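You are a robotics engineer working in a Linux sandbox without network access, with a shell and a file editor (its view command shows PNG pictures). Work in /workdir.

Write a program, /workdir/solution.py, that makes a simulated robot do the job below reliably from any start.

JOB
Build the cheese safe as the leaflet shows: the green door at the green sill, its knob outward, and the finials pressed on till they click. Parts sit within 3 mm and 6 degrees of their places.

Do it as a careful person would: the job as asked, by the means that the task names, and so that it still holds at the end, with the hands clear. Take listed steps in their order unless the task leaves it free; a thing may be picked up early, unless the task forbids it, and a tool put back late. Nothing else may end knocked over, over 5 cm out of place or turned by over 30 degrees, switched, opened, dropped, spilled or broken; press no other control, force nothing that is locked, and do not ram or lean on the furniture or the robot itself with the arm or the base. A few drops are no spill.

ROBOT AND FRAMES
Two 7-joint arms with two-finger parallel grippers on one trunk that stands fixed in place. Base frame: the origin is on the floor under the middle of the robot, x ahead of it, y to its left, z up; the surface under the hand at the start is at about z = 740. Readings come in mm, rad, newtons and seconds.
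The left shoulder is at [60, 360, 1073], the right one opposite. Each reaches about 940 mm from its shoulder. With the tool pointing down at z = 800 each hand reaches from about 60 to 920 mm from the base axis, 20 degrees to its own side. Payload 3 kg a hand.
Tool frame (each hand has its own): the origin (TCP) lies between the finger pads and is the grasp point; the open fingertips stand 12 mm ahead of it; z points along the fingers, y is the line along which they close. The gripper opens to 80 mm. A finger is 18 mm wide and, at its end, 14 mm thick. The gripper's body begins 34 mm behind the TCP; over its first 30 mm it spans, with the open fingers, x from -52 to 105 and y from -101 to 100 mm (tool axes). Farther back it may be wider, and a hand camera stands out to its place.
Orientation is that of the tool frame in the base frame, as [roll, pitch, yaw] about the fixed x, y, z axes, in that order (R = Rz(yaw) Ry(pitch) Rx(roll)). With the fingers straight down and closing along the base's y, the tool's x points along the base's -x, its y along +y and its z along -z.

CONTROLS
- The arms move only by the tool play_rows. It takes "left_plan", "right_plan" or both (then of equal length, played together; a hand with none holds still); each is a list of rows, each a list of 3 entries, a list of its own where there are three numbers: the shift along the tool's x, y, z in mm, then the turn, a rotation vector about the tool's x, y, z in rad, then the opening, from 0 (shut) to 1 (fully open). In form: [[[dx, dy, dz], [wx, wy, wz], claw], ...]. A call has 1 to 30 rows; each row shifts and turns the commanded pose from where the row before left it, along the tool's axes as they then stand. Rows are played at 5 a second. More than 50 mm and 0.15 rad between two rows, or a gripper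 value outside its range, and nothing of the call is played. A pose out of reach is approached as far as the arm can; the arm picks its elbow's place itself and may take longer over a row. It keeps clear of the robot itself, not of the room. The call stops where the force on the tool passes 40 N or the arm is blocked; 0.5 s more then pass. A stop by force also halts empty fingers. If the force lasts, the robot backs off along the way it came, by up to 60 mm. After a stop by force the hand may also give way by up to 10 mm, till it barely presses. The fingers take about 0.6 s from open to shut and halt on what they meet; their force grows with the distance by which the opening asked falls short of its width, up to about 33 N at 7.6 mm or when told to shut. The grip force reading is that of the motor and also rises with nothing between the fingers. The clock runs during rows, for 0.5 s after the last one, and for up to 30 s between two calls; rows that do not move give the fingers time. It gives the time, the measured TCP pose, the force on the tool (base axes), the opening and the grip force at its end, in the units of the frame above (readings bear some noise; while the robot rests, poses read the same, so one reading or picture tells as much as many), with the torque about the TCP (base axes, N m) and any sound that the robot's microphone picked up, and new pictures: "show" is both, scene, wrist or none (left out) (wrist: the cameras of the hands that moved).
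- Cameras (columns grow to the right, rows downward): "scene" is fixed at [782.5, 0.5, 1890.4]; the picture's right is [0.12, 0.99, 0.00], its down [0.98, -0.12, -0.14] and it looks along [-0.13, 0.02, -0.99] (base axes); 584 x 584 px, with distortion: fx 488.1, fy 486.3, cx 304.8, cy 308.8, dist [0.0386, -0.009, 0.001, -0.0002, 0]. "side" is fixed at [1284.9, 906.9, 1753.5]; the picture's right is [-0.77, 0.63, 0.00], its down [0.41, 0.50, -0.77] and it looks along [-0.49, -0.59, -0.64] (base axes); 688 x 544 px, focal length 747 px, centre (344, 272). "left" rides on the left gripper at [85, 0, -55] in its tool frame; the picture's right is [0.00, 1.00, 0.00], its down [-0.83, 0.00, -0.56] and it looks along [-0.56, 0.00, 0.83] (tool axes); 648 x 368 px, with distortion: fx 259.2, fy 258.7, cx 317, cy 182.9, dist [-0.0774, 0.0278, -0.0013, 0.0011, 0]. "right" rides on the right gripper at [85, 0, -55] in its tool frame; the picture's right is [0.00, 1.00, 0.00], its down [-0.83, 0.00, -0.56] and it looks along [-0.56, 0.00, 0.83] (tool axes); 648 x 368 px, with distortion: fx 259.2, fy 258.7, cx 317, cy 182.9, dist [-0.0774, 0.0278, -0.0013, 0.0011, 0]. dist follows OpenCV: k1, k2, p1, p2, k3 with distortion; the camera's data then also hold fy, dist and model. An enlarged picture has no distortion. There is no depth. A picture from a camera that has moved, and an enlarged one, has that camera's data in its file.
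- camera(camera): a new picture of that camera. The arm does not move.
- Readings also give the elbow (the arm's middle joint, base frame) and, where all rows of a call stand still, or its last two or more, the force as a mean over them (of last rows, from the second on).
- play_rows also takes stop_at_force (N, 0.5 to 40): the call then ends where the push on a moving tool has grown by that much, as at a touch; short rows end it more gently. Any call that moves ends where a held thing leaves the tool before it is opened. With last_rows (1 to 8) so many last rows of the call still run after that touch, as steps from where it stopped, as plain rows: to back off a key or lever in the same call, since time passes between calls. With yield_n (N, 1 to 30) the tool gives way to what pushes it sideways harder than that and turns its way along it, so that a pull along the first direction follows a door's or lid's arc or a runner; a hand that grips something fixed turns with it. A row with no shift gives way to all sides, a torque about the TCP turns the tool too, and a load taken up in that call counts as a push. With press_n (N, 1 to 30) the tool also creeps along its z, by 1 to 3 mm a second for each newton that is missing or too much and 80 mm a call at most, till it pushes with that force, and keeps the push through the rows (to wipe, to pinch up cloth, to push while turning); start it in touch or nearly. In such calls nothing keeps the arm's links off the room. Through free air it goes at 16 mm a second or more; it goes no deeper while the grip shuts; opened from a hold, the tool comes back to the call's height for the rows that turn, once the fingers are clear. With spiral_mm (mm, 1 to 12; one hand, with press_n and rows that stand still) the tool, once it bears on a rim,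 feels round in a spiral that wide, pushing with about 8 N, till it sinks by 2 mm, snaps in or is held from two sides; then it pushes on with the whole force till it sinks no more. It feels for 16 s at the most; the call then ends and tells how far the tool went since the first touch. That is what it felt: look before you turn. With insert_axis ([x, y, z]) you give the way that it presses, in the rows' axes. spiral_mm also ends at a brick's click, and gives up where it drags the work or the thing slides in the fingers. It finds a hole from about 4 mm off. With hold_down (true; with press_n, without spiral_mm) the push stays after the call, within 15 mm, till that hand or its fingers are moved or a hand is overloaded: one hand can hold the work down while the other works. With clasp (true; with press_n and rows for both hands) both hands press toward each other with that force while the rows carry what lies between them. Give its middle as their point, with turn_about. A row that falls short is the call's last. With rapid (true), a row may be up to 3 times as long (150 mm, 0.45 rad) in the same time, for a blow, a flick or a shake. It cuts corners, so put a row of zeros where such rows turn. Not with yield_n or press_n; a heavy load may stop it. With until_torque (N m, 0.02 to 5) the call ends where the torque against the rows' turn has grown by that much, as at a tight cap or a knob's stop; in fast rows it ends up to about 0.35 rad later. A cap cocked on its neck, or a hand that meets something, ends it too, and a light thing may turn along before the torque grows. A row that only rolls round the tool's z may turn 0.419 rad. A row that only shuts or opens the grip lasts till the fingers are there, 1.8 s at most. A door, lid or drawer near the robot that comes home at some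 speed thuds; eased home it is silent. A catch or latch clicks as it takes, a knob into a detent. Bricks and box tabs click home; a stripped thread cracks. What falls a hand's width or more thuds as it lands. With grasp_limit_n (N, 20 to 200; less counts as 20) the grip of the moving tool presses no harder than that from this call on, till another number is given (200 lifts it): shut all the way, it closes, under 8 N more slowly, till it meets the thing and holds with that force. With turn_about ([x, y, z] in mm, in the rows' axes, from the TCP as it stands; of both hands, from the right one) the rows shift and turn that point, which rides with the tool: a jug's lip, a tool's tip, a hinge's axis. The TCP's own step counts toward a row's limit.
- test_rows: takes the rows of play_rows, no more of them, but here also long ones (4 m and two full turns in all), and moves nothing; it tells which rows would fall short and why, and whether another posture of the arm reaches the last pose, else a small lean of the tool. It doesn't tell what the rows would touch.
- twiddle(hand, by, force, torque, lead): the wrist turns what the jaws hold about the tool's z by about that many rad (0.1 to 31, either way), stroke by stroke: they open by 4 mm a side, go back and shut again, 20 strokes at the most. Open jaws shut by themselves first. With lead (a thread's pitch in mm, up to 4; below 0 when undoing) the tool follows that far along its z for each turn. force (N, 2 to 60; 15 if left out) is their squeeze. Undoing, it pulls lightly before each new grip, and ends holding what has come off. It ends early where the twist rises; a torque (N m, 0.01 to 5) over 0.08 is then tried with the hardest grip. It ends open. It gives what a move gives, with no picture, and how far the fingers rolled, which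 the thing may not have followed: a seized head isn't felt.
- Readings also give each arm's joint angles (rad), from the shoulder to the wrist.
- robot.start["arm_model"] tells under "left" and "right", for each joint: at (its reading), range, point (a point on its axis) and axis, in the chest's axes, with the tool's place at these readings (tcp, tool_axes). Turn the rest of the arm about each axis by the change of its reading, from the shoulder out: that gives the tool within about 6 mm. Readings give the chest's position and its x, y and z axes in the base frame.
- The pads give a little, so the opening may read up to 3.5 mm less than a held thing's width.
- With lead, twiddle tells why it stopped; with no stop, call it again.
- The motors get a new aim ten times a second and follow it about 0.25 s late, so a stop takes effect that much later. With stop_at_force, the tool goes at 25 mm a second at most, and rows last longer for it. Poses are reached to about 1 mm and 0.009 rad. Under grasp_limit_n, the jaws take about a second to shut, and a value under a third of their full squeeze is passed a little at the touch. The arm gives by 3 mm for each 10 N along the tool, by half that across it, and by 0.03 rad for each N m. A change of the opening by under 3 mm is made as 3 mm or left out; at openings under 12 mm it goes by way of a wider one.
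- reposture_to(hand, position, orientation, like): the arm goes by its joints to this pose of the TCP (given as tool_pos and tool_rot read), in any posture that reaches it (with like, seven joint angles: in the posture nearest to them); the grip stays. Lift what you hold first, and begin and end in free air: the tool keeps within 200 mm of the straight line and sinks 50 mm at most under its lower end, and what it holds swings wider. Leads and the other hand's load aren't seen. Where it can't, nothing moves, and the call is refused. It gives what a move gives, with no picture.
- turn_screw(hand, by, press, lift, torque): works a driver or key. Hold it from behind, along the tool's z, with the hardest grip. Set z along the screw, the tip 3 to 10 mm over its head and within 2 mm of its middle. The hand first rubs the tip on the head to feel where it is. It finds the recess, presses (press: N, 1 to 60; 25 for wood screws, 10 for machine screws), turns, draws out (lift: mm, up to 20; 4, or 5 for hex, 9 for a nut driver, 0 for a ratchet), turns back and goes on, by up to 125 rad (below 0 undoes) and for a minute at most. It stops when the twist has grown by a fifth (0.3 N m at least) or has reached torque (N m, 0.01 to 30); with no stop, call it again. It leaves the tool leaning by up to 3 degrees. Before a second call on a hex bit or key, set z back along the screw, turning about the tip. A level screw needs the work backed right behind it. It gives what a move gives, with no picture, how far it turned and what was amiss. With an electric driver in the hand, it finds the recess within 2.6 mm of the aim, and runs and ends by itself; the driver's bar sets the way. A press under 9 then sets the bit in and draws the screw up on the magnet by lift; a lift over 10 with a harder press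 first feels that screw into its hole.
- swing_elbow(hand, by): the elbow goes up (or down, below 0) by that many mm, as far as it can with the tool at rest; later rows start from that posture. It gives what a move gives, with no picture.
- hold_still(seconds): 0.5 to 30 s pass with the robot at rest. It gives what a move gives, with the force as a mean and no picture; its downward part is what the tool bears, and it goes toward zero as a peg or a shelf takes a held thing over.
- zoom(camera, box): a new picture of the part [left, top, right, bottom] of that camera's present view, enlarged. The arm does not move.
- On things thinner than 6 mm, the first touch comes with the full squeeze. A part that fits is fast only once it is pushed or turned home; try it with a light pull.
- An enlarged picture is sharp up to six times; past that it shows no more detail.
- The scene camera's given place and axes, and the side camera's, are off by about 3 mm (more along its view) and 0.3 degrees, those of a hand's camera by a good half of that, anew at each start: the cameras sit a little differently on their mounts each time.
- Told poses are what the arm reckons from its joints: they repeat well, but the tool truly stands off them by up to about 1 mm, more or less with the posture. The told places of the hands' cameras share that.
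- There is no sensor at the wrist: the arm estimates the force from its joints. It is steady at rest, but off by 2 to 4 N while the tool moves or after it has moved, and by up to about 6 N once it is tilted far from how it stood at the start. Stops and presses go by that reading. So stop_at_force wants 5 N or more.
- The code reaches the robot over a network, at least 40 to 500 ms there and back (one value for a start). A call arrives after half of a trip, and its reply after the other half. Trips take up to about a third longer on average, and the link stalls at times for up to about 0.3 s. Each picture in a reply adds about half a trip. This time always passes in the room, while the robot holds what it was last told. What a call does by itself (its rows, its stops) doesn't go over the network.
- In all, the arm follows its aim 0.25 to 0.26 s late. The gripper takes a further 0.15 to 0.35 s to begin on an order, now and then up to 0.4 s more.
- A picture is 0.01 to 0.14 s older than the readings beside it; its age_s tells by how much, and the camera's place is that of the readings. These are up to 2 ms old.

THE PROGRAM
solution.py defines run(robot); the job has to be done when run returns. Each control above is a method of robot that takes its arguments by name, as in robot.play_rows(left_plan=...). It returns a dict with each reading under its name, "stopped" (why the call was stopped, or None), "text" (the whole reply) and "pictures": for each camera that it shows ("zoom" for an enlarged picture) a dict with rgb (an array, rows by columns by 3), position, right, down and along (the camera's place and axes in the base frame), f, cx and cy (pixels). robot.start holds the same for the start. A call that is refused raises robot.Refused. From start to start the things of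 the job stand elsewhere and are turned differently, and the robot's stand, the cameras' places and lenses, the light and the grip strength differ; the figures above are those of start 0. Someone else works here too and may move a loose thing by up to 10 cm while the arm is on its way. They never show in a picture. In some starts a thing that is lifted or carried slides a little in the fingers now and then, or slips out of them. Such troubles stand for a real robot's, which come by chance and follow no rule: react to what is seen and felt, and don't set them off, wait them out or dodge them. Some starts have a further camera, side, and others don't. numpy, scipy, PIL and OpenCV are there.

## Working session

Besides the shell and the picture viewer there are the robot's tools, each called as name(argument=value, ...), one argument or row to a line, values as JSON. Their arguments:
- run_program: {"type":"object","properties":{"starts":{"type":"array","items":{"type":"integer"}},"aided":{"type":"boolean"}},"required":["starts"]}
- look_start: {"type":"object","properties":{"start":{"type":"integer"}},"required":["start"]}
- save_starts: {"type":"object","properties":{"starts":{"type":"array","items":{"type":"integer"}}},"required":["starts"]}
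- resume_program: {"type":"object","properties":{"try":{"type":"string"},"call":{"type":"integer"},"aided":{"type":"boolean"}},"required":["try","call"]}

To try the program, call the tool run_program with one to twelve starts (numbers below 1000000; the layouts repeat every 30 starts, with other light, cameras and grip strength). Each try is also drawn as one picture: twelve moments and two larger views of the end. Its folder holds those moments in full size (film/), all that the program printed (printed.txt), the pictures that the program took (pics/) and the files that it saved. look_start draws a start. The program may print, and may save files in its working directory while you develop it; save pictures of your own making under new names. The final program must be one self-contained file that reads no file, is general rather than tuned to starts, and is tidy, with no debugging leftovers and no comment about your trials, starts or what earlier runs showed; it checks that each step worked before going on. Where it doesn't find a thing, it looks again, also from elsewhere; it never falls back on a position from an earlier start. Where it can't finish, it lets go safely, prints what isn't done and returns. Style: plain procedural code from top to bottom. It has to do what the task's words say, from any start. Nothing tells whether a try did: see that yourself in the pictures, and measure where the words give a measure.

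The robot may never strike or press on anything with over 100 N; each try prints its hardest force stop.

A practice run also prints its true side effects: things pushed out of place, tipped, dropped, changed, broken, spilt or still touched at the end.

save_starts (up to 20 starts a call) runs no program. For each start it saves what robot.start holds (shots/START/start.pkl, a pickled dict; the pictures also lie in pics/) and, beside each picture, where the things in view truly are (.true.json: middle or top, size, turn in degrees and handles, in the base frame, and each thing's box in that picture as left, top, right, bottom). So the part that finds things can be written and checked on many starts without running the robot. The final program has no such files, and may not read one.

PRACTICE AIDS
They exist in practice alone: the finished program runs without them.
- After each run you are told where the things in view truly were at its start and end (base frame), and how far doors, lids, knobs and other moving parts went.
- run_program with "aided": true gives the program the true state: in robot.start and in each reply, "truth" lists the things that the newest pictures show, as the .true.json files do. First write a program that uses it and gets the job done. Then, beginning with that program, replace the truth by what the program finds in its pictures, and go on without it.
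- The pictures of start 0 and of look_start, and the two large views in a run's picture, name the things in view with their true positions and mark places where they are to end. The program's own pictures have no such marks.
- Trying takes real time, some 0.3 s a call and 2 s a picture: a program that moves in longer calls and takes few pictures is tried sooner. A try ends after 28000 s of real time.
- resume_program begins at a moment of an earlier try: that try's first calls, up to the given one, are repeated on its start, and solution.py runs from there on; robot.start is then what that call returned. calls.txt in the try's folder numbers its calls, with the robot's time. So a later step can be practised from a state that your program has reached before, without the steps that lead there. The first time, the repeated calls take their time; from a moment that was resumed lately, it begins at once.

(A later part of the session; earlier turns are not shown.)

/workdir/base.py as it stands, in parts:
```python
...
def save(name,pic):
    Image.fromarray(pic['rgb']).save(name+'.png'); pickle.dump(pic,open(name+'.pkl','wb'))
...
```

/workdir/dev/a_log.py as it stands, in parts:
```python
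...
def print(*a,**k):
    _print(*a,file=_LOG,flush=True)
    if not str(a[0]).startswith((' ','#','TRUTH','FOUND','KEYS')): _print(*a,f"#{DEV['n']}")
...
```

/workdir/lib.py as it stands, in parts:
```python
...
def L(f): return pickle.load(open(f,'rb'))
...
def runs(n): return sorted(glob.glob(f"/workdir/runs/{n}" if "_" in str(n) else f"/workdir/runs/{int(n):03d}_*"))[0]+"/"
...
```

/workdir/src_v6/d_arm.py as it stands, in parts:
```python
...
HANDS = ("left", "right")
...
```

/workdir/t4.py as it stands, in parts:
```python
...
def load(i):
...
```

```bash
cd /workdir && cat src/b_vision.py dev/a_log.py dev/c_diag.py build.sh lib.py
```

```text
# ---------------------------------------------------------------- pictures

def as_view(picture, correction=(0, 0, 0)):
    """A picture with its camera's pose; correction moves the camera along its own axes."""
    axes = np.column_stack([picture["right"], picture["down"], picture["along"]])
    rgb = np.asarray(picture["rgb"])
    return {"pose": frame(Rotation.from_matrix(axes).as_matrix(), picture["position"]) @ shift(*correction),
            "f": np.array([picture["f"], picture.get("fy", picture["f"])]), "c": np.array([picture["cx"], picture["cy"]]),
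            "dist": picture.get("dist"), "size": np.array(rgb.shape[1::-1]),
            "rgb": cv2.GaussianBlur(rgb.astype(np.float32), (0, 0), 0.6)}


def project(view, points):
    """Pixels of points in the base frame; those behind the camera land far outside."""
    local = (np.asarray(points, float) - view["pose"][:3, 3]) @ view["pose"][:3, :3]
    depth = np.maximum(local[..., 2], 1.0)
    x, y = local[..., 0] / depth, local[..., 1] / depth
    if view["dist"] is not None:
        k1, k2, p1, p2, k3 = view["dist"]
        r2 = np.minimum(x * x + y * y, 3.0)
        gain = 1 + r2 * (k1 + r2 * (k2 + r2 * k3))
        x, y = x * gain + 2 * p1 * x * y + p2 * (r2 + 2 * x * x), y * gain + p1 * (r2 + 2 * y * y) + 2 * p2 * x * y
    pixels = np.stack([x, y], -1) * view["f"] + view["c"]
    return np.where(local[..., 2:] > 1.0, np.clip(pixels, -1e4, 1e4), -1e4)


def sight_line(view, pixel):
    flat = (np.asarray(pixel, float) - view["c"]) / view["f"]
    if view["dist"] is not None:
        flat = cv2.undistortPoints(flat.reshape(1, 1, 2), np.eye(3), np.array(view["dist"], float)).ravel()
    return unit(view["pose"][:3, :3] @ [flat[0], flat[1], 1.0])


def inside(view, pixels, border=2):
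    return np.all((pixels > border) & (pixels < view["size"] - border), -1)


def sample(image, pixels):
    """Image values at an (n, m, 2) array of pixel places."""
    grid = (pixels - 0.5).astype(np.float32)
    return cv2.remap(image, grid[..., 0], grid[..., 1], cv2.INTER_LINEAR, borderMode=cv2.BORDER_REPLICATE)


def green(rgb):
    """How green each colour is, from 0 to 1."""
    return np.clip(10 * (rgb[..., 1] - np.maximum(rgb[..., 0], rgb[..., 2])) / (rgb[..., 1] + 12), 0, 1)


def cool(rgb):
    """How far each colour is from that of wood, from 0 to 1."""
    return np.clip(7 * ((rgb[..., 1] + 4) / (rgb[..., 0] + 6) - 0.76), 0, 1)


def white(rgb):
    return np.clip(5 * (rgb.min(-1) / (rgb.max(-1) + 20) - 0.5), 0, 1)


def hidden(eye, points, boxes):
    """Which points lie behind or inside one of the boxes, seen from eye."""
    if not len(boxes) or not len(points):
        return np.zeros(len(points), bool)
    poses, halves = np.array([b[0] for b in boxes]), np.array([b[1] for b in boxes]) - 0.15
    start = np.einsum("bji,bj->bi", poses[:, :3, :3], eye - poses[:, :3, 3])[:, None]
    way = (points - eye) @ poses[:, :3, :3]
    way[np.abs(way) < 1e-9] = 1e-9
    a, b = (-halves[:, None] - start) / way, (halves[:, None] - start) / way
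    enter, leave = np.minimum(a, b).max(-1), np.maximum(a, b).min(-1)
    return ((enter < leave) & (enter < 1) & (leave > 0)).any(0)


def behind_turned(eye, points, at, profile):
    """Which points are hidden by a turned solid; all in the solid's own frame."""
    steps = np.concatenate([np.arange(0.5, 6, 0.75), np.arange(6, 60, 2.0)])
    way = points[:, None] + unit(eye - points)[:, None] * steps[:, None] - at
    radius = np.interp(way[..., 2], profile[:, 1], profile[:, 0], left=0, right=0)
    return (np.hypot(way[..., 0], way[..., 1]) < radius - 0.12).any(1)


def turned_edges(eye, at, profile):
    """The rims of a turned solid and the lines where it turns away from the eye."""
    edges = [e for radius, z in profile for e in circle(at[0], at[1], at[2] + z, radius)]
    eye = eye - at
    for (r0, z0), (r1, z1) in zip(profile, profile[1:]):
        cosine = (r0 + (r1 - r0) * (eye[2] - z0) / (z1 - z0)) / max(np.hypot(eye[0], eye[1]), 1e-6)
        if abs(cosine) < 1:
            for side in (-1, 1):
                a = np.arctan2(eye[1], eye[0]) + side * np.arccos(cosine)
                edges.append(at + np.array([[r * np.cos(a), r * np.sin(a), z] for r, z in ((r0, z0), (r1, z1))]))
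    return edges


def edge_points(view, model, pose, others, most):
    """Points on the model's edges that this view can see, and the edges' directions there."""
    eye = view["pose"][:3, 3]
    own_eye = carry(inverse(pose), eye)
    edges = list(model["edges"]) + [e for at, profile in model["turned"] for e in turned_edges(own_eye, at, profile)]
    edges = np.array(edges)
    ends = carry(pose, edges)
    depth = np.maximum((ends - eye) @ view["pose"][:3, 2], 20.0)
    across = np.linalg.norm(np.cross(ends[:, 1] - ends[:, 0], unit(ends.mean(1) - eye)), axis=1)
    length = across * view["f"][0] / depth.mean(1)
    count = np.clip(np.ceil(length / 5), 1, 150).astype(int)
    which = np.repeat(np.arange(len(edges)), count)
    part = np.concatenate([(np.arange(n) + 0.5) / n for n in count])[:, None]
    own = edges[which, 0] * (1 - part) + edges[which, 1] * part
    points = carry(pose, own)
    keep = np.flatnonzero(inside(view, project(view, points), 4) & (length[which] > 0.8))
    keep = keep[~hidden(eye, points[keep], placed(pose, model["boxes"]) + list(others) + view.get("hiders", []))]
    for at, profile in model["turned"]:
        keep = keep[~behind_turned(own_eye, own[keep], at, profile)]
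    if len(keep) > most:
        keep = keep[np.linspace(0, len(keep) - 1, most).astype(int)]
    return points[keep], unit(ends[which[keep], 1] - ends[which[keep], 0])


def edges_near(view, pixels, normals, reach, most=8):
    """Across each point: how far off the strongest edges of the picture lie (px), and how marked they are (0 to 1)."""
    offsets = np.arange(-reach - 2, reach + 2.1, 0.5 if reach < 16 else 1.0)
    step = offsets[1] - offsets[0]
    line = pixels[:, None] + normals[:, None] * offsets[:, None]
    tangents = normals[:, None, ::-1] * [-1, 1]
    colours = np.mean([sample(view["rgb"], line + tangents * k) for k in (-3, -1.5, 0, 1.5, 3)], 0)
    span = int(round(1 / step))
    slope = np.zeros(colours.shape[:2])
    slope[:, span:-span] = (np.linalg.norm(colours[:, 2 * span:] - colours[:, :-2 * span], axis=-1)
                            / (np.linalg.norm(colours[:, span:-span], axis=-1) + 50))
    left, mid, right = slope[:, :-2], slope[:, 1:-1], slope[:, 2:]
    peaks = np.where((mid > left) & (mid >= right) & (left > 0) & (right > 0) & inside(view, line[:, 1:-1], 1), mid, 0)
    best = np.argsort(-peaks, 1)[:, :most]
    left, mid, right, height = (np.take_along_axis(a, best, 1) for a in (left, mid, right, peaks))
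    where = offsets[1:-1][best] + step * np.clip(0.5 * (left - right) / (left - 2 * mid + right - 1e-9), -0.5, 0.5)
    return where, height ** 2 / (height ** 2 + 0.04 ** 2)


def nudged(pose, axes, change):
    """The pose shifted by change[:3] and turned by change[3:] (rad), along and about the given axes."""
    return axes @ frame(Rotation.from_rotvec(change[3:]).as_matrix(), change[:3]) @ inverse(axes) @ pose


def edge_evidence(views, model, pose, axes, spread, others, most=450):
    """For each visible edge point: its motion across the edge per unit of spread, the picture's edges
    near it, and their strength. Distances count in units of what a good fit may miss by."""
    moves, found, strengths = [], [], []
    for view in views:
        points, ways = edge_points(view, model, pose, others, most)
        if not len(points):
            continue
        pixels = project(view, points)
        normals = unit(project(view, points + 0.1 * ways) - pixels)[:, ::-1] * [-1, 1]
        motions = [np.tile(a, (len(points), 1)) for a in axes[:3, :3].T]
        motions += [np.cross(a, points - axes[:3, 3]) for a in axes[:3, :3].T]
        move = np.column_stack([((project(view, points + 1e-3 * m) - pixels) * normals).sum(1) * 1e3 for m in motions]) * spread
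        depth = (points - view["pose"][:3, 3]) @ view["pose"][:3, 2]
        slack = np.hypot(0.45, 0.13 * view["f"][0] / depth)[:, None]
        reach = np.clip(np.percentile(np.linalg.norm(move, axis=1), 90) * 1.2 + 3 * slack.mean(), 3, 160)
        where, strength = edges_near(view, pixels, normals, int(reach))
        moves.append(move / slack)
        found.append(where / slack)
        strengths.append(strength)
    if not moves:
        return np.zeros((0, 6)), np.zeros((0, 8)), np.zeros((0, 8))
    return np.vstack(moves), np.vstack(found), np.vstack(strengths)


def settle(moves, found, strengths, guesses, widths, middle):
    """Lets each guess slide to the nearest agreement of model and picture; gives the guesses and, for a shift
    along each axis, the share of the edges that would tell of it and that the pictures bear out."""
    weight = 40.0 / len(moves)
    for width in widths:
        miss = found[None] - (guesses @ moves.T)[..., None]
        pull = strengths * np.exp(-0.5 * (miss / width) ** 2)
        nearest = pull.argmax(-1)[..., None]
        miss, pull = np.take_along_axis(miss, nearest, -1)[..., 0], np.take_along_axis(pull, nearest, -1)[..., 0]
        stiff = np.einsum("gn,ni,nj->gij", pull * weight / width ** 2, moves, moves) + 2 * np.eye(6)
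        force = (pull * weight / width ** 2 * miss) @ moves + 2 * (middle - guesses)
        guesses = guesses + np.linalg.solve(stiff, force[..., None])[..., 0]
    return guesses, pull @ (np.abs(moves[:, :3]) / np.abs(moves[:, :3]).sum(0))


def fit(views, model, pose, spread, axes=None, others=()):
    """The pose near the given one at which the model's edges lie on the pictures' edges, and how well they do (0 to 1).
    spread: how far it may be off along (mm) and about (degrees) the axes; others: boxes that may hide it."""
    axes = pose if axes is None else axes
    spread = np.array(spread, float) * [1, 1, 1, DEG, DEG, DEG] + 1e-6
    moves, found, strengths = edge_evidence(views, model, pose, axes, spread, others)
    if len(moves) < 12:
        return pose, 0.0
    trials = np.vstack([np.zeros(6), qmc.Sobol(6, seed=1).random_base2(12) * 2 - 1])
    sizes = np.sqrt((moves ** 2).mean(0))
    width = 1.5
    while np.prod(np.maximum(sizes / width, 1)) > len(trials) / 4:
        width *= 1.15
    few = np.linspace(0, len(moves) - 1, min(len(moves), 250)).astype(int)
    grid = np.arange(-200, 201) * width / 4
    table = (strengths[few, :, None] * np.exp(-0.5 * ((found[few, :, None] - grid) / width) ** 2)).max(1)
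    cells = np.clip(np.rint(trials @ moves[few].T * 4 / width).astype(int) + 200, 0, 400)
    best = np.argsort(-table[np.arange(len(few)), cells].mean(1))[:40]
    widths = np.concatenate([np.geomspace(width, 1.2, 8), [1.2, 1.2]])
    guesses, support = settle(moves[few], found[few], strengths[few], np.vstack([trials[best], trials[:1]]), widths, 0)
    change = guesses[np.argmax((support.mean(1) + support.min(1)) / 2 - 0.01 * (guesses ** 2).sum(1))]
    for widths in ((2.5, 2, 1.5, 1.2), (1.5, 1.2, 1.2)):
        now = nudged(pose, axes, change * spread)
        moves, found, strengths = edge_evidence(views, model, now, nudged(axes, axes, change * spread), spread * 0.1, others)
        if len(moves) < 12:
            return now, 0.0
        step, support = settle(moves * 10, found, strengths, np.zeros((1, 6)), widths, -change)
        change = change + step[0]
    return nudged(pose, axes, change * spread), float(support.min())


def best_fit(views, model, starts, spread, axes=None, others=()):
    """The best of the fits from several poses; the first has a small lead. Given axes ride along with the thing."""
    fits = [fit(views, model, start, spread, None if axes is None else start @ inverse(starts[0]) @ axes, others) for start in starts]
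    return fits[np.argmax([support + 0.03 * (k == 0) for k, (_, support) in enumerate(fits)])]


# ================================================================ DEV
import pickle, time as _time
_print=print
_LOG=open('log.txt','w')
def print(*a,**k):
    _print(*a,file=_LOG,flush=True)
    if not str(a[0]).startswith((' ','#','TRUTH','FOUND','KEYS')): _print(*a,f"#{DEV['n']}")
DEV={'seen':set(),'n':0,'pic':0,'fits':[],'t0':_time.time()}
def _show(T): return f"{np.round(T[:3,3],1).tolist()} y{heading(T):.1f} l{lean(T):.1f}"
class _Robot:
    def __init__(s,r): s.r=r; s.start=r.start; s.Refused=r.Refused
    def __getattr__(s,n):
        f=getattr(s.r,n)
        def g(**k):
            DEV['n']+=1
            try: r=f(**k)
            except s.r.Refused as e:
                print(f"    #{DEV['n']} {n} REFUSED {str(e)[:200]}"); raise
            if n=='test_rows':
                if 'every row is in reach' not in r['text']: print('    test_rows',r['text'][:400].replace('\n',' / '))
                DEV['tr']=1; return r
            DEV.setdefault('calls',[]).append((n,k,{a:b for a,b in r.items() if a not in('pictures','truth')}))
            for c,p in (r.get('pictures') or {}).items(): p['tag']=DEV['pic']; DEV['pic']+=1
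            if 'truth' in r and r['truth']:
                DEV['truth']=r['truth']
                new=[x for x in r['truth'] if 'centre' in x and (x['name'],str(x['centre']),x.get('tilt')) not in DEV['seen']]
                DEV['seen']|={(x['name'],str(x['centre']),x.get('tilt')) for x in new}
                if not r.get('pictures'): new=[x for x in new if min(np.linalg.norm(np.array(x['centre'])-r[h+'_tool_pos']) for h in HANDS)>110]
                if new: print(f"      true#{DEV['n']}",'; '.join(f"{x['name'].split()[-1]} {[int(v) for v in x['centre']]} {x.get('yaw') or 0:.0f}"+(f" t{x['tilt']:.0f}" if x.get('tilt') else '') for x in new))
            ex=[l for l in r['text'].split('\n') if l and not l.startswith(('left_','right_','chest','time','left joints','right joints','truth','stops so far'))]
            if n in('play_rows','reposture_to','hold_still') and (r['stopped'] or ex):
                h='left' if 'left_plan' in k or k.get('hand')=='left' else 'right'
                print(f"    #{DEV['n']} {h[0]} {r[h+'_tool_pos']} F{r[h+'_force']} w{r[h+'_width']} {({a:b for a,b in k.items() if 'plan' not in a and a!='insert_axis'} if n=='play_rows' else n)} | "+' / '.join(ex).replace('the force on the tool changed by as much as was asked','TOUCH').replace("; the commanded pose now lies on the row's line, as far along as the tool got",'')[:260])
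            return r
        return g
_as_view=as_view
def as_view(p,correction=(0,0,0)):
    v=_as_view(p,correction); v['tag']=p.get('tag'); return v
def _kind(model): return next((k for k,m in SHAPES.items() if m['edges'].shape==model['edges'].shape and np.allclose(m['edges'],model['edges'],atol=1e-4)),'comb')
_fit=fit
def fit(views,model,pose,spread,axes=None,others=()):
    P,s=_fit(views,model,pose,spread,axes,others)
    if not DEV.get('quiet'):
        A=pose if axes is None else axes; D=inverse(A)@P@inverse(pose)@A
        kind=_kind(model)
        print(f"    fit{len(DEV['fits'])} {kind} {[v.get('tag') for v in views]} s{s:.2f} d{np.round(D[:3,3],1).tolist()} r{np.round(rotvec(D[:3,:3])/DEG,1).tolist()} -> {_show(P)}")
        DEV['fits'].append(dict(views=[{k:x for k,x in v.items() if k!='rgb'} for v in views],model=kind if kind!='comb' else model,pose=pose,spread=spread,axes=axes,others=others,result=P))
    return P,s
_approach=approach
def approach(name,plans):
    p=_approach(name,plans)
    print(f"#{DEV['n']} t{STATE['reading']['time']:.0f} plan {name}:", f"{p['hand']} c{p['cost']:.1f} to {p['finish'].__name__} {p['place'][:2,3].round().tolist()} h{p['grip'][2,3]:.0f} tilt {lean(p['pick']@DOWN):.0f}/{lean(p['place']@DOWN):.0f} yaw {heading(p['pick']@DOWN):.0f}/{heading(p['place']@DOWN):.0f} q{p['posture'].round(1).tolist()} w{p['thick']}")
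    return p
_run=run
def run(robot):
    for c,p in robot.start['pictures'].items(): p['tag']=f'000_{c}'
    DEV['truth']=robot.start.get('truth'); DEV['seen']={(x['name'],str(x.get('centre')),x.get('tilt')) for x in DEV['truth'] or []}
    try: _run(_Robot(robot))
    finally:
        pickle.dump(DEV['fits'],open('fits.pkl','wb')); pickle.dump(DEV['calls'],open('calls.pkl','wb')); print('calls',DEV['n'],'sim',STATE['reading']['time'],'real',round(_time.time()-DEV['t0']))
def _truth_dump(tag):
    t=[]
    for c in STATE['camera']:
        if c not in HANDS: STATE['robot'].camera(camera=c); t+=DEV['truth'] or []
    t={(x['name'],str(x.get('centre'))):x for x in t}.values()
    print('TRUTH',tag,'; '.join(f"{x['name'].split()[-1]} {[int(v) for v in x['centre']]} {x.get('yaw') or 0:.0f}"+(f" t{x['tilt']}" if x.get('tilt') else '') for x in t if 'centre' in x and x['name'].split()[-1] in('floor','post','panel','door','roof','finial')))
_ts=take_stock
def take_stock(n):
    DEV['quiet']=n==0
    try: _ts(n)
    finally:
        DEV['quiet']=False
        if n: _truth_dump('at stock'); pickle.dump(({k:{a:b for a,b in t.items() if a!='way_back'} for k,t in THINGS.items()},STATE['arm']),open(f'things{n}.pkl','wb'))
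    print('FOUND','; '.join(f"{n} {_show(t['pose'])}" for n,t in THINGS.items() if 'seat' not in t and (n.split()[0] not in('post','panel','door') or t['pose'][2,2]<.99)))
_find=find
def find(kind,views,near=None):
    P=_find(kind,views,near)
    m=SEARCHES[kind]
    print('    find',kind,None if P is None else (round(_fit(views,m[0],P,(1,1,3,0,0,.5))[1],2), float(round(colour_at(views,carry(P,m[3]),m[4]),2)) if m[3] else ''))
    return P
_rg=read_grooves
def read_grooves(name,views):
    DEV['quiet']=True
    try: _rg(name,views)
    finally: DEV['quiet']=False
    P=THINGS[name]['pose']; print('    grooves',name,_show(P))
_fi=finial_in
def finial_in(views,point):
    DEV['quiet']=True; P=_fi(views,point); DEV['quiet']=False
    print('    finial_in',[v['tag'] for v in views],np.round(point).tolist(),None if P is None else (np.round(carry(P,[0,0,16.5]),1).tolist(),np.round(P[:3,2],2).tolist()))
    return P
_bf=best_fit
def best_fit(views,model,starts,spread,axes=None,others=()):
    q=DEV.get('quiet'); DEV['quiet']=True
    P,s=_bf(views,model,starts,spread,axes,others); DEV['quiet']=q
    pose=starts[0]; A=pose if axes is None else axes; D=inverse(A)@P@inverse(pose)@A
    kind=_kind(model)
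    print(f"    fit{len(DEV['fits'])} {kind}{'H' if DEV.get('held') else '' if len(starts)==1 else '*'} {[v.get('tag') for v in views]} s{s:.2f} d{np.round(D[:3,3],1).tolist()} r{np.round(rotvec(D[:3,:3])/DEG,1).tolist()} -> {_show(P)}")
    if DEV.get('held') and (apart(D,np.eye(4))[0]>5 or apart(D,np.eye(4))[1]>4): print(f"SLID {kind} #{DEV['n']} s{s:.2f} d{np.round(D[:3,3],1).tolist()} r{np.round(rotvec(D[:3,:3])/DEG,1).tolist()}")
    DEV['fits'].append(dict(views=[{k:x for k,x in v.items() if k!='rgb'} for v in views],model=kind if kind!='comb' else model,pose=pose,starts=starts,spread=spread,axes=axes,others=others,result=P))
    return P,s
_rh=refit_held
def refit_held(name,views):
    DEV['held']=True
    try: _rh(name,views)
    finally: DEV['held']=False
_fp=fit_post
def fit_post(views,middle,others):
    DEV['quiet']=True; P,s=_fp(views,middle,others); DEV['quiet']=False
    print(f"    fit_post from {middle[:3,3].round().tolist()} s{s:.2f} mid {carry(P,[0,0,78]).round(1).tolist()} z{P[:3,2].round(2).tolist()} x{P[:3,0].round(2).tolist()}")
    return P,s
_gs=green_spot
def green_spot(*a):
    r=_gs(*a); print(f"    green {r[0]:.2f} {r[1].tolist()}"); return r
PATIENCE=6
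#!/bin/bash
# build.sh [dev files...]
cd /workdir; cat src/*.py > solution.py; for f in "$@"; do cat dev/$f*.py >> solution.py; done; python -m py_compile solution.py && wc -l solution.py
import glob,pickle,json,time
for _f in sorted(glob.glob('/workdir/src/*.py')): exec(compile(open(_f).read(),_f,'exec'))
from PIL import Image
def L(f): return pickle.load(open(f,'rb'))
def draw(view,items,scale=1,others=()):
    im=cv2.resize(np.clip(view['rgb'],0,255).astype(np.uint8),None,fx=scale,fy=scale,interpolation=cv2.INTER_CUBIC)
    for (m,T),col in zip(items,[(0,255,255),(255,0,255),(255,255,255),(0,0,255)]*9):
        P,_=edge_points(view,m,T,others,1500)
        for u in project(view,P): cv2.circle(im,tuple(np.rint((u*scale-.5)*8).astype(int)),6,col,-1,cv2.LINE_AA,3)
    return im
def tile(ims,out,cols):
    w=max(i.shape[1] for i in ims);h=max(i.shape[0] for i in ims)
    W=Image.new('RGB',(cols*w,(len(ims)+cols-1)//cols*h))
    for k,i in enumerate(ims): W.paste(Image.fromarray(i),(k%cols*w,k//cols*h))
    W.save(out)
def show(T): return f"{np.round(T[:3,3],2).tolist()} yaw {heading(T):.2f} lean {lean(T):.2f}"
def runs(n): return sorted(glob.glob(f"/workdir/runs/{n}" if "_" in str(n) else f"/workdir/runs/{int(n):03d}_*"))[0]+"/"
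def picture(d,tag):
    if isinstance(tag,int): tag=[f.split('/')[-1][:-5] for f in sorted(glob.glob(d+'pics/*.json'),key=lambda f:int(f.split('/')[-1].split('_')[0])) if '/000_' not in f and 'true' not in f][tag]
    p=json.load(open(d+'pics/'+tag+'.json')); p['rgb']=np.array(Image.open(d+'pics/'+tag+'.png').convert('RGB')); return p
def loadfit(n,k):
    d=runs(n); f=dict(L(d+'fits.pkl')[k])
    f['views']=[dict(v,rgb=as_view(picture(d,v['tag']))['rgb']) for v in f['views']]
    if isinstance(f['model'],str): f['model']=SHAPES[f['model']]
    return f
def load_things(run,n):
    T,arm=L(runs(run)+f'things{n}.pkl'); THINGS.clear(); THINGS.update(T)
    STATE.update(arm=arm,dice=np.random.default_rng(0),setbacks=0)
def why(name,grips,spare):
    ob=obstacles_but(name); out=[]
    for c,g,turns,thick in grips:
        for P in THINGS[name]['pose']@turns@g:
            if abs(P[2,1])>.72 or P[2,2]>0.2: continue
            P=P[None]; out.append((round(lean(P[0]@DOWN)),round(heading(P[0]@DOWN)),g[:3,3].round().tolist(),round(way_gaps(P,PALM,ob)[0]),round(way_gaps(P,finger_boxes(thick+spare),ob)[0]),round(way_gaps(P,PALM,boxes_of(name))[0]),[round(float(pose_costs(h,P,thick+spare,ob)[0]),1) for h in HANDS]))
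    return out
def sp(p): return f"{p['hand']} c{p['cost']:.1f} to {p['finish'].__name__} grip {p['grip'][:3,3].round().tolist()} tilt {lean(p['pick']@DOWN):.0f}/{lean(p['place']@DOWN):.0f} yaw {heading(p['pick']@DOWN):.0f}/{heading(p['place']@DOWN):.0f} at {p['place'][:3,3].round().tolist()}"
def unbuild():
    for k,x in enumerate(RACK_SLOTS,1):
        add_thing(f"post {k}",THINGS['rack']['pose']@shift(x,100,26),'rack'); add_thing(f"panel {k}" if k<4 else 'door',THINGS['rack']['pose']@shift(x,-40,12),'rack')
    add_thing('roof',THINGS['board']['pose']@shift(-30,0,22),'board')
    for n in named('finial'):
        if n in built(): del THINGS[n]
```

```bash
cd /workdir && grep -l "leant\|hardest press" runs/*/log.txt; grep -h "leant\|hardest press" runs/*/log.txt | cut -c1-400 | head -12; ls runs | tail -24; ls runs/033_start16; grep -n "leant\|hardest\|press" runs/033_start16/printed.txt | head
```

```text
runs/032_start9/log.txt
runs/033_start16/log.txt
    #147 l [369.4, 309.9, 1179.2] F[-0.4, -0.7, -1.2] w80.0 reposture_to | the left forearm leant on something, up to 100 N / stopped (left hand): the arm was blocked (forearm on something outside); the commanded pose is now the measured one
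    #381 l [375.0, 299.2, 1173.0] F[-1.0, 0.5, 1.9] w79.8 reposture_to | the left forearm leant on something, up to 67 N / hardest press of base, trunk or arm so far: 42 N / stopped (left hand): the arm was blocked (forearm on something outside); the commanded pose is now the measured one
    #383 r [561.6, -90.9, 1049.9] F[1.4, 0.7, 0.4] w1.9 {'stop_at_force': 10} | hardest press of base, trunk or arm so far: 42 N
    #384 r [561.6, -92.0, 1049.6] F[1.1, 0.6, 0.4] w1.9 {} | hardest press of base, trunk or arm so far: 42 N
    #385 r [562.8, -92.6, 978.3] F[0.8, -2.3, 2.1] w1.9 {'stop_at_force': 8} | hardest press of base, trunk or arm so far: 42 N / stopped in row 22 (right hand): TOUCH
    #386 r [561.6, -90.0, 1050.1] F[0.7, 1.0, -1.4] w1.9 {} | hardest press of base, trunk or arm so far: 42 N
    #387 r [562.3, -92.0, 1076.8] F[-0.5, 1.0, -1.1] w1.9 {} | hardest press of base, trunk or arm so far: 42 N
    #389 l [367.2, 286.6, 1168.8] F[-1.7, -1.1, -0.1] w79.8 reposture_to | the left forearm leant on something, up to 39 N / hardest press of base, trunk or arm so far: 42 N / stopped (left hand): the arm was blocked (forearm on something outside); the commanded pose is now the measured one
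    #391 r [563.2, -92.9, 1046.2] F[0.6, 0.3, 0.2] w1.9 {'stop_at_force': 10} | the left forearm leant on something, up to 26 N / hardest press of base, trunk or arm so far: 42 N
    #392 r [564.3, -92.2, 990.0] F[0.2, 0.9, 1.4] w1.9 {'stop_at_force': 8} | the left forearm leant on something, up to 27 N / hardest press of base, trunk or arm so far: 42 N / stopped in row 17 (right hand): TOUCH
    #393 r [563.2, -91.5, 1047.3] F[1.2, 1.2, -1.1] w1.9 {} | the left forearm leant on something, up to 23 N / hardest press of base, trunk or arm so far: 42 N
    #394 r [563.7, -93.9, 1081.1] F[0.3, 0.7, -1.1] w1.9 {} | the left forearm leant on something, up to 25 N / hardest press of base, trunk or arm so far: 42 N
030_start6
031_start0
031_start1
031_start18
031_start2
031_start3
031_start4
031_start5
031_start6
032_start10
032_start11
032_start12
032_start13
032_start14
032_start7
032_start8
032_start9
033_start15
033_start16
033_start17
033_start19
033_start20
033_start21
033_start22
calls.pkl
calls.txt
film
film.png
fits.pkl
log.txt
pics
printed.txt
solution.py
things2.pkl
things3.pkl
things5.pkl
things6.pkl
things7.pkl
things8.pkl
things9.pkl
```

```bash
cd /workdir && cat > t51.py <<'E'
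from lib import *
import sys
for run in ('033_start16','032_start9'):
    calls=L(runs(run)+'calls.pkl')
    for i,(n,k,r) in enumerate(calls):
        if 'leant' in r['text'] or 'hardest press' in r['text']:
            print(run,i,n,{a:np.round(b,2).tolist() for a,b in k.items() if a in('position','orientation','like')})
            print('  ',[l for l in r['text'].split('\n') if l and not l.startswith(('left_','right_','chest','time','truth'))])
            print('   L',r['left_tool_pos'],r['left_tool_rot'],r['left_joint angles'],r['left_elbow'],r['left_force'])
            print('   R',r['right_tool_pos'],r['right_tool_rot'],r['right_joint angles'],r['right_elbow'],r['right_force'])
E
python t51.py | cut -c1-700 | head -40
```

```text
033_start16 369 reposture_to {'position': [316.86, 238.2, 1160.0], 'orientation': [-3.14, 0.44, 2.27], 'like': [-0.07, -1.23, 0.25, 2.82, 0.58, 1.27, -0.92]}
   ['the left forearm leant on something, up to 67 N', 'hardest press of base, trunk or arm so far: 42 N', 'stops so far: 1', 'stopped (left hand): the arm was blocked (forearm on something outside); the commanded pose is now the measured one']
   L [375.0, 299.2, 1173.0] [-3.132, 0.389, 2.171] [-0.302, -0.96, 0.223, 2.642, 0.557, 1.318, -1.239] [-138.1, 279.0, 1319.7] [-1.0, 0.5, 1.9]
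   R [562.2, -90.1, 1071.1] [-3.142, 0.004, -1.551] [0.25, 0.07, 0.248, 1.984, -0.016, 1.087, -1.086] [154.1, -314.8, 1383.0] [0.7, 1.1, -1.5]
033_start16 371 play_rows {}
   ["right joints allow a turn about the tool's z of: [3.142, -2.443]", 'hardest press of base, trunk or arm so far: 42 N', 'stops so far: 1']
   L [375.2, 299.3, 1172.6] [-3.13, 0.389, 2.171] [-0.302, -0.96, 0.222, 2.642, 0.557, 1.318, -1.239] [-138.1, 279.0, 1319.7] [-1.2, -0.1, 1.7]
   R [561.6, -90.9, 1049.9] [-3.134, 0.003, -1.55] [0.251, 0.082, 0.248, 2.028, -0.024, 1.026, -1.082] [157.0, -313.9, 1380.9] [1.4, 0.7, 0.4]
033_start16 372 play_rows {}
   ["right joints allow a turn about the tool's z of: [3.142, -2.443]", 'hardest press of base, trunk or arm so far: 42 N', 'stops so far: 1']
   L [375.1, 299.3, 1172.6] [-3.13, 0.389, 2.171] [-0.302, -0.96, 0.223, 2.642, 0.557, 1.318, -1.239] [-138.1, 279.0, 1319.7] [-1.2, -0.1, 1.7]
   R [561.6, -92.0, 1049.6] [-3.134, 0.003, -1.552] [0.25, 0.08, 0.246, 2.03, -0.023, 1.025, -1.084] [157.0, -314.9, 1381.9] [1.1, 0.6, 0.4]
033_start16 373 play_rows {}
   ["right joints allow a turn about the tool's z of: [3.142, -2.618]", 'hardest press of base, trunk or arm so far: 42 N', 'stops so far: 1', "stopped in row 22 (right hand): the force on the tool changed by as much as was asked; the commanded pose now lies on the row's line, as far along as the tool got"]
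   L [375.0, 299.0, 1172.7] [-3.132, 0.389, 2.171] [-0.302, -0.96, 0.222, 2.642, 0.557, 1.318, -1.239] [-138.1, 279.0, 1319.7] [-1.8, 0.0, 0.3]
   R [562.8, -92.6, 978.3] [-3.133, 0.023, -1.552] [0.246, 0.169, 0.246, 2.117, -0.033, 0.843, -1.08] [183.0, -307.8, 1371.0] [0.8, -2.3, 2.1]
033_start16 374 play_rows {}
   ["right joints allow a turn about the tool's z of: [3.142, -2.443]", 'hardest press of base, trunk or arm so far: 42 N', 'stops so far: 1']
   L [375.1, 299.3, 1172.6] [-3.13, 0.389, 2.171] [-0.302, -0.96, 0.222, 2.642, 0.557, 1.318, -1.239] [-138.1, 279.0, 1319.7] [-1.3, 0.1, -0.1]
   R [561.6, -90.0, 1050.1] [-3.138, 0.002, -1.543] [0.248, 0.086, 0.253, 2.021, -0.024, 1.033, -1.087] [158.0, -314.1, 1381.0] [0.7, 1.0, -1.4]
033_start16 375 play_rows {}
   ["right joints allow a turn about the tool's z of: [3.142, -2.443]", 'hardest press of base, trunk or arm so far: 42 N', 'stops so far: 1']
   L [375.1, 299.3, 1172.6] [-3.13, 0.389, 2.171] [-0.302, -0.96, 0.222, 2.642, 0.557, 1.318, -1.239] [-138.1, 279.0, 1319.7] [-1.3, 0.5, 0.4]
   R [562.3, -92.0, 1076.8] [-3.14, 0.002, -1.552] [0.244, 0.061, 0.251, 1.981, -0.016, 1.098, -1.087] [151.0, -315.9, 1384.0] [-0.5, 1.0, -1.1]
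033_start16 377 reposture_to {'position': [316.95, 235.89, 1160.0], 'orientation': [-3.14, 0.44, 2.27], 'like': [-0.06, -1.23, 0.25, 2.82, 0.58, 1.27, -0.91]}
   ['the left forearm leant on something, up to 39 N', 'hardest press of base, trunk or arm so far: 42 N', 'stops so far: 2', 'stopped (left hand): the arm was blocked (forearm on something outside); the commanded pose is now the measured one']
   L [367.2, 286.6, 1168.8] [-3.13, 0.388, 2.192] [-0.265, -1.002, 0.232, 2.674, 0.562, 1.307, -1.182] [-150.0, 282.9, 1311.2] [-1.7, -1.1, -0.1]
   R [563.1, -91.5, 1077.0] [-3.14, 0.002, -1.552] [0.244, 0.061, 0.251, 1.981, -0.016, 1.1, -1.087] [151.0, -315.9, 1384.0] [0.1, 0.8, -0.9]
033_start16 379 play_rows {}
   ["right joints allow a turn about the tool's z of: [3.316, -2.269]", 'the left forearm leant on something, up to 26 N', 'hardest press of base, trunk or arm so far: 42 N', 'stops so far: 2']
   L [367.1, 286.6, 1168.8] [-3.13, 0.388, 2.192] [-0.265, -1.002, 0.232, 2.674, 0.562, 1.307, -1.182] [-150.0, 282.9, 1311.2] [-1.7, -1.0, -0.2]
   R [563.2, -92.9, 1046.2] [-3.133, 0.183, -1.558] [0.213, 0.047, 0.239, 2.103, 0.19, 0.913, -1.243] [149.0, -321.0, 1385.1] [0.6, 0.3, 0.2]
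033_start16 380 play_rows {}
   ["right joints allow a turn about the tool's z of: [3.316, -2.443]", 'the left forearm leant on something, up to 27 N', 'hardest press of base, trunk or arm so far: 42 N', 'stops so far: 2', "stopped in row 17 (right hand): the force on the tool changed by as much as was asked; the commanded pose now lies on the row's line, as far along as the tool got"]
   L [367.1, 286.6, 1168.8] [-3.13, 0.388, 2.192] [-0.265, -1.002, 0.232, 2.674, 0.562, 1.307, -1.182] [-150.0, 282.9, 1311.2] [-1.5, -0.8, -0.3]
   R [564.3, -92.2, 990.0] [-3.126, 0.207, -1.557] [0.209, 0.12, 0.246, 2.173, 0.22, 0.759, -1.283] [171.0, -316.0, 1376.9] [0.2, 0.9, 1.4]
033_start16 381 play_rows {}
   ["right joints allow a turn about the tool's z of: [3.316, -2.269]", 'the left forearm leant on something, up to 23 N', 'hardest press of base, trunk or arm so far: 42 N', 'stops so far: 2']
   L [367.1, 286.6, 1168.8] [-3.13, 0.388, 2.192] [-0.265, -1.002, 0.232, 2.674, 0.562, 1.307, -1.182] [-150.0, 282.9, 1311.2] [-1.5, -0.9, -0.3]
   R [563.2, -91.5, 1047.3] [-3.133, 0.188, -1.558] [0.209, 0.047, 0.244, 2.1, 0.195, 0.916, -1.243] [149.0, -321.0, 1385.0] [1.2, 1.2, -1.1]Traceback (most recent call last):
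  File "/workdir/t51.py", line 10, in <module>
    print('   R',r['right_tool_pos'],r['right_tool_rot'],r['right_joint angles'],r['right_elbow'],r['right_force'])
    ~~~~~^^^^^^^^^^^^^^^^^^^^^^^^^^^^^^^^^^^^^^^^^^^^^^^^^^^^^^^^^^^^^^^^^^^^^^^^^^^^^^^^^^^^^^^^^^^^^^^^^^^^^^^^^^
BrokenPipeError: [Errno 32] Broken pipe
```

```bash
cd /workdir && ls shots/16/pics shots/9/pics; cat > t52.py <<'E'
from lib import *
# elbow x statistics over all logs; smallest elbow x with no contact
import numpy as np
for d in sorted(glob.glob('runs/03[1-3]_*')):
    try: calls=L(d+'/calls.pkl')
    except: continue
    out=[]
    for h in HANDS:
        e=np.array([r[h+'_elbow'] for n,k,r in calls if h+'_elbow' in r]); i=e[:,0].argmin()
        out.append(f"{h} {e[i].round().tolist()}")
    print(d,out,any('leant' in r['text'] for n,k,r in calls))
E
python t52.py; python - <<'E'
from PIL import Image
import glob
ims=[Image.open(f).convert('RGB') for f in sorted(glob.glob('/workdir/shots/16/pics/*s*e*.png')+glob.glob('/workdir/shots/9/pics/*s*e*.png'))]
W=Image.new('RGB',(sum(i.width for i in ims),600)); x=0
for i in ims: W.paste(i,(x,0)); x+=i.width
W.save('/workdir/pics/a.png')
E
```

```text
shots/16/pics:
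000_left.json
000_left.png
000_left.true.json
000_right.json
000_right.png
000_right.true.json
000_scene.json
000_scene.png
000_scene.true.json
000_side.json
000_side.png
000_side.true.json

shots/9/pics:
000_left.json
000_left.png
000_left.true.json
000_right.json
000_right.png
000_right.true.json
000_scene.json
000_scene.png
000_scene.true.json
000_side.json
000_side.png
000_side.true.json
runs/031_start0 ['left [-80.0, 273.0, 1355.0]', 'right [46.0, -340.0, 1399.0]'] False
runs/031_start1 ['left [-41.0, 386.0, 1382.0]', 'right [40.0, -360.0, 1399.0]'] False
runs/031_start18 ['left [-175.0, 205.0, 1238.0]', 'right [-117.0, -318.0, 1344.0]'] False
runs/031_start2 ['left [-180.0, 253.0, 1267.0]', 'right [27.0, -332.0, 1397.0]'] False
runs/031_start3 ['left [-189.0, 248.0, 1253.0]', 'right [-15.0, -359.0, 1391.0]'] False
runs/031_start4 ['left [-186.0, 313.0, 1283.0]', 'right [2.0, -362.0, 1394.0]'] False
runs/031_start5 ['left [-198.0, 241.0, 1234.0]', 'right [44.0, -341.0, 1399.0]'] False
runs/031_start6 ['left [-170.0, 216.0, 1255.0]', 'right [-101.0, -296.0, 1350.0]'] False
runs/032_start10 ['left [-142.0, 233.0, 1296.0]', 'right [40.0, -361.0, 1399.0]'] False
runs/032_start11 ['left [-197.0, 241.0, 1236.0]', 'right [-97.0, -292.0, 1351.0]'] False
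runs/032_start12 ['left [-221.0, 315.0, 1233.0]', 'right [12.0, -362.0, 1396.0]'] False
runs/032_start13 ['left [-104.0, 324.0, 1353.0]', 'right [-111.0, -444.0, 1338.0]'] False
runs/032_start14 ['left [-115.0, 269.0, 1333.0]', 'right [39.0, -360.0, 1399.0]'] False
runs/032_start7 ['left [-138.0, 323.0, 1330.0]', 'right [12.0, -362.0, 1396.0]'] False
runs/032_start8 ['left [-131.0, 234.0, 1307.0]', 'right [46.0, -341.0, 1399.0]'] False
runs/032_start9 ['left [-136.0, 275.0, 1320.0]', 'right [22.0, -356.0, 1397.0]'] True
runs/033_start15 ['left [-170.0, 303.0, 1298.0]', 'right [-0.0, -360.0, 1394.0]'] False
runs/033_start16 ['left [-150.0, 283.0, 1311.0]', 'right [6.0, -360.0, 1395.0]'] True
runs/033_start17 ['left [-157.0, 266.0, 1298.0]', 'right [45.0, -340.0, 1399.0]'] False
runs/033_start19 ['left [-145.0, 233.0, 1294.0]', 'right [44.0, -340.0, 1399.0]'] False
runs/033_start20 ['left [8.0, 444.0, 1384.0]', 'right [39.0, -360.0, 1399.0]'] False
runs/033_start21 ['left [-50.0, 387.0, 1379.0]', 'right [34.0, -327.0, 1397.0]'] False
runs/033_start22 ['left [-203.0, 236.0, 1221.0]', 'right [27.0, -333.0, 1397.0]'] False
```

View /workdir/pics/a.png

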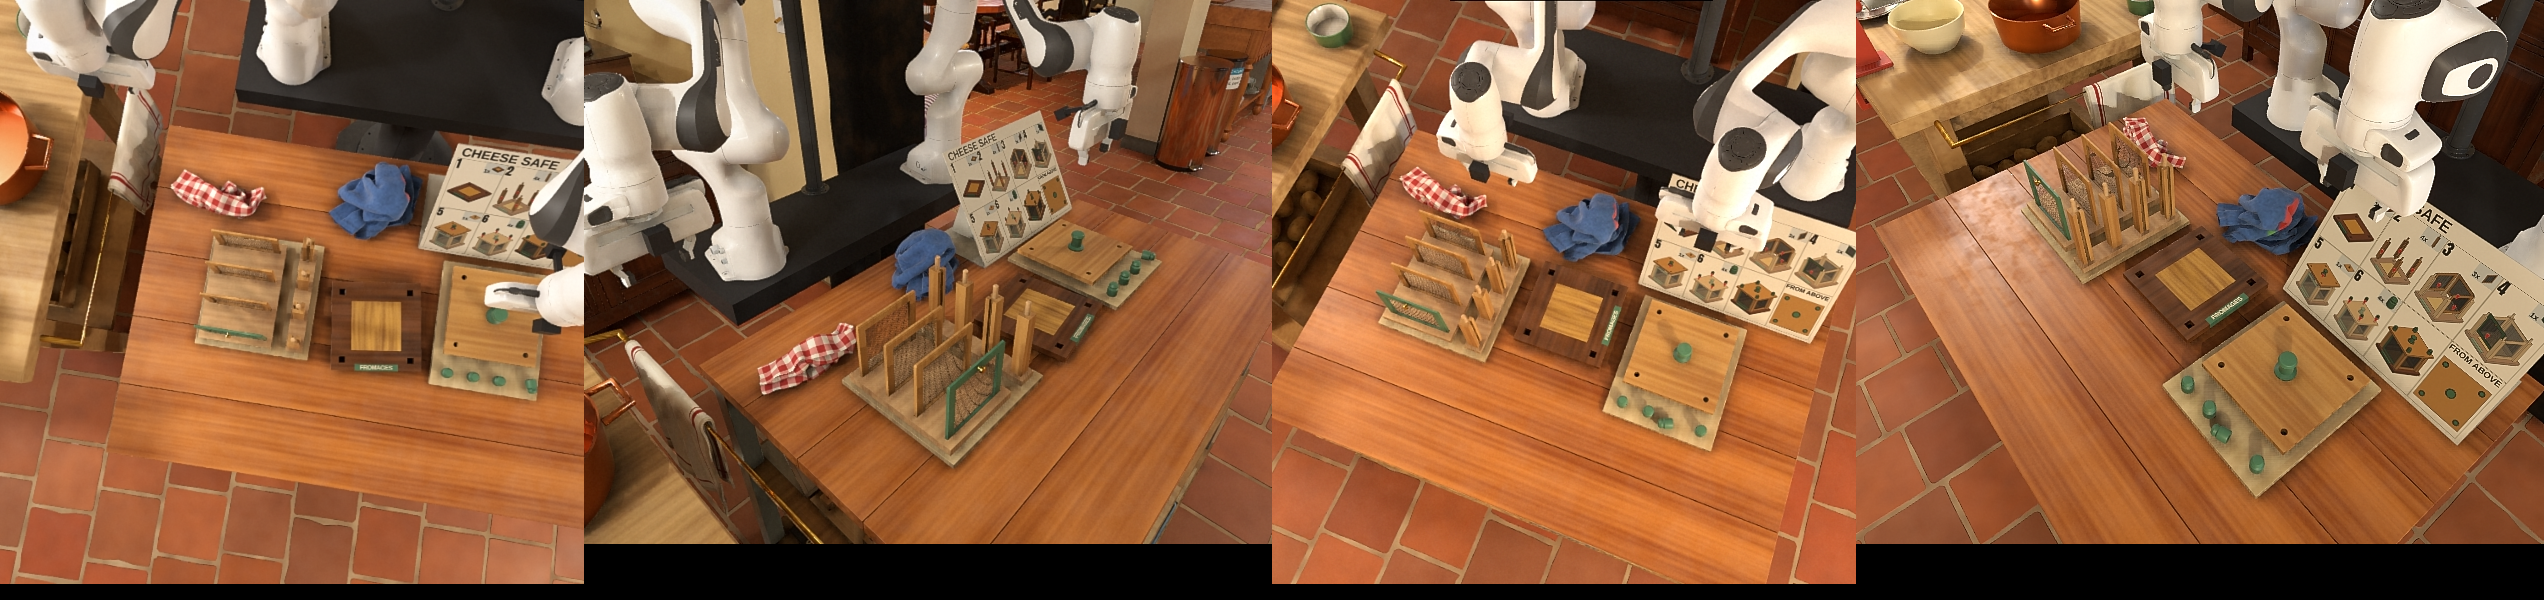

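```bash
cd /workdir && cat > t53.py <<'E'
from lib import *
import sys
run=sys.argv[1]; a,b=int(sys.argv[2]),int(sys.argv[3])
calls=L(runs(run)+'calls.pkl')
for i,(n,k,r) in enumerate(calls):
    if a<=i<b and n=='play_rows':
        h='left' if 'left_plan' in k else 'right'
        R=Rotation.from_euler('xyz',r[h+'_tool_rot']).as_matrix()
        print(i,h[0],len(k[h+'_plan']),k.get('stop_at_force',''),r[h+'_tool_pos'],r[h+'_tool_rot'],'F',r[h+'_force'],'Ttool',np.round(np.array(r[h+'_torque'])@R,2).tolist(),'w',r[h+'_width'],'STOP' if r['stopped'] else '')
E
python t53.py 033_start16 352 400 | cut -c1-200; python - <<'E'
import pickle,glob
print(sorted(round(pickle.load(open(f,'rb'))[h+'_elbow'][0]) for f in glob.glob('/workdir/shots/*/start.pkl') for h in ('left','right')))
E
```

```text
352 r 2  [621.2, -148.0, 876.3] [-3.14, 0.0, -3.122] F [-0.1, 0.7, -1.3] Ttool [0.1, 0.1, -0.13] w 46.0 
353 r 6  [621.0, -147.9, 916.1] [-3.14, 0.0, -3.122] F [0.4, 0.0, -1.1] Ttool [-0.03, 0.03, -0.15] w 46.0 
357 r 5  [621.2, -148.6, 1070.2] [-3.14, 0.0, -3.122] F [1.3, 1.4, -1.2] Ttool [0.18, 0.24, -0.08] w 46.0 
359 r 7  [565.9, -407.6, 921.9] [-3.142, -0.002, -1.567] F [0.5, 0.3, -2.6] Ttool [-0.09, -0.0, -0.23] w 46.0 
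361 r 3  [565.1, -407.7, 912.1] [-3.142, -0.002, -1.567] F [0.4, 2.2, -1.8] Ttool [-0.02, 0.1, -0.32] w 46.0 
362 r 14 10 [565.1, -407.5, 864.6] [-3.142, 0.0, -1.567] F [0.4, 1.0, -0.3] Ttool [-0.14, 0.09, -0.22] w 46.0 
363 r 2  [565.1, -407.4, 864.4] [-3.142, 0.0, -1.567] F [1.0, 0.6, -0.7] Ttool [-0.19, -0.03, -0.17] w 1.9 
364 r 6  [564.9, -407.0, 888.9] [-3.142, -0.002, -1.567] F [0.9, 1.7, -2.1] Ttool [-0.15, 0.21, -0.05] w 1.9 
365 r 6  [564.9, -407.6, 1074.0] [-3.142, -0.002, -1.567] F [0.6, 1.0, -1.7] Ttool [-0.14, 0.07, -0.14] w 1.9 
366 r 15  [562.9, -90.5, 1074.7] [3.14, 0.004, -1.551] F [1.0, 0.7, -1.3] Ttool [-0.12, 0.12, -0.09] w 1.9 
367 r 2  [563.1, -91.3, 1070.3] [3.14, 0.004, -1.551] F [0.7, 1.6, -1.9] Ttool [-0.16, 0.13, -0.2] w 1.9 
371 r 7 10 [561.6, -90.9, 1049.9] [-3.134, 0.003, -1.55] F [1.4, 0.7, 0.4] Ttool [-0.19, 0.11, -0.3] w 1.9 
372 r 2  [561.6, -92.0, 1049.6] [-3.134, 0.003, -1.552] F [1.1, 0.6, 0.4] Ttool [-0.2, 0.14, -0.28] w 1.9 
373 r 30 8 [562.8, -92.6, 978.3] [-3.133, 0.023, -1.552] F [0.8, -2.3, 2.1] Ttool [-0.12, -0.24, -0.09] w 1.9 STOP
374 r 10  [561.6, -90.0, 1050.1] [-3.138, 0.002, -1.543] F [0.7, 1.0, -1.4] Ttool [-0.01, 0.15, -0.09] w 1.9 
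375 r 3  [562.3, -92.0, 1076.8] [-3.14, 0.002, -1.552] F [-0.5, 1.0, -1.1] Ttool [-0.03, 0.08, -0.09] w 1.9 
379 r 12 10 [563.2, -92.9, 1046.2] [-3.133, 0.183, -1.558] F [0.6, 0.3, 0.2] Ttool [-0.19, -0.01, -0.28] w 1.9 
380 r 30 8 [564.3, -92.2, 990.0] [-3.126, 0.207, -1.557] F [0.2, 0.9, 1.4] Ttool [-0.11, -0.31, -0.09] w 1.9 STOP
381 r 8  [563.2, -91.5, 1047.3] [-3.133, 0.188, -1.558] F [1.2, 1.2, -1.1] Ttool [-0.21, 0.02, -0.05] w 1.9 
382 r 3  [563.7, -93.9, 1081.1] [-3.126, 0.189, -1.557] F [0.3, 0.7, -1.1] Ttool [-0.08, -0.04, -0.03] w 1.9 
386 r 11 10 [563.1, -88.8, 1044.1] [-3.117, 0.162, -1.557] F [1.0, 1.4, -1.9] Ttool [-0.15, 0.0, -0.27] w 1.9 
387 r 2  [562.1, -89.2, 1044.4] [-3.117, 0.162, -1.557] F [1.0, 0.5, -2.8] Ttool [-0.07, -0.14, -0.19] w 1.9 
388 r 30 8 [562.2, -88.7, 996.1] [-3.116, 0.176, -1.555] F [1.0, 0.1, 0.6] Ttool [-0.12, -0.13, -0.16] w 1.9 STOP
389 r 7  [561.9, -88.4, 1044.1] [-3.124, 0.166, -1.557] F [-0.3, 1.7, -2.0] Ttool [-0.11, 0.09, -0.06] w 1.9 
390 r 3 10 [562.9, -91.7, 1044.7] [-3.124, 0.166, -1.566] F [0.3, 2.3, -1.3] Ttool [-0.19, 0.14, -0.11] w 1.9 
391 r 2  [563.0, -93.0, 1044.9] [-3.126, 0.166, -1.566] F [0.8, 2.7, -1.6] Ttool [-0.28, 0.2, -0.13] w 1.9 
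392 r 30 8 [563.6, -92.0, 994.0] [-3.119, 0.166, -1.562] F [-0.3, 0.7, -2.0] Ttool [0.01, -0.03, -0.2] w 1.9 STOP
393 r 7  [562.9, -92.6, 1045.7] [-3.119, 0.166, -1.564] F [0.5, 0.7, -1.7] Ttool [-0.16, -0.03, -0.16] w 1.9 
394 r 3  [562.1, -90.5, 1072.0] [-3.131, 0.164, -1.563] F [0.6, 0.7, -1.7] Ttool [-0.27, 0.05, -0.03] w 1.9 
398 r 2  [561.9, -90.1, 1074.2] [-3.131, 0.164, -1.563] F [0.7, 0.6, -1.6] Ttool [-0.15, 0.06, -0.08] w 1.9 
399 r 17  [564.5, -407.3, 1074.5] [3.138, -0.002, -1.57] F [2.3, 0.4, -1.3] Ttool [-0.38, 0.06, -0.1] w 1.9 
[-25, -5, 1, 17, 28, 29, 36, 44, 45, 50, 50, 51, 51, 51, 53, 53, 54, 75, 83, 84, 84, 94, 95, 97, 97, 97, 97, 102, 103, 105, 105, 110, 112, 117, 117, 118, 120, 121, 123, 134, 134, 135, 139, 144, 146, 148, 152, 153, 153, 158, 168, 177, 181, 188, 195, 197, 204, 211, 215, 219]
```

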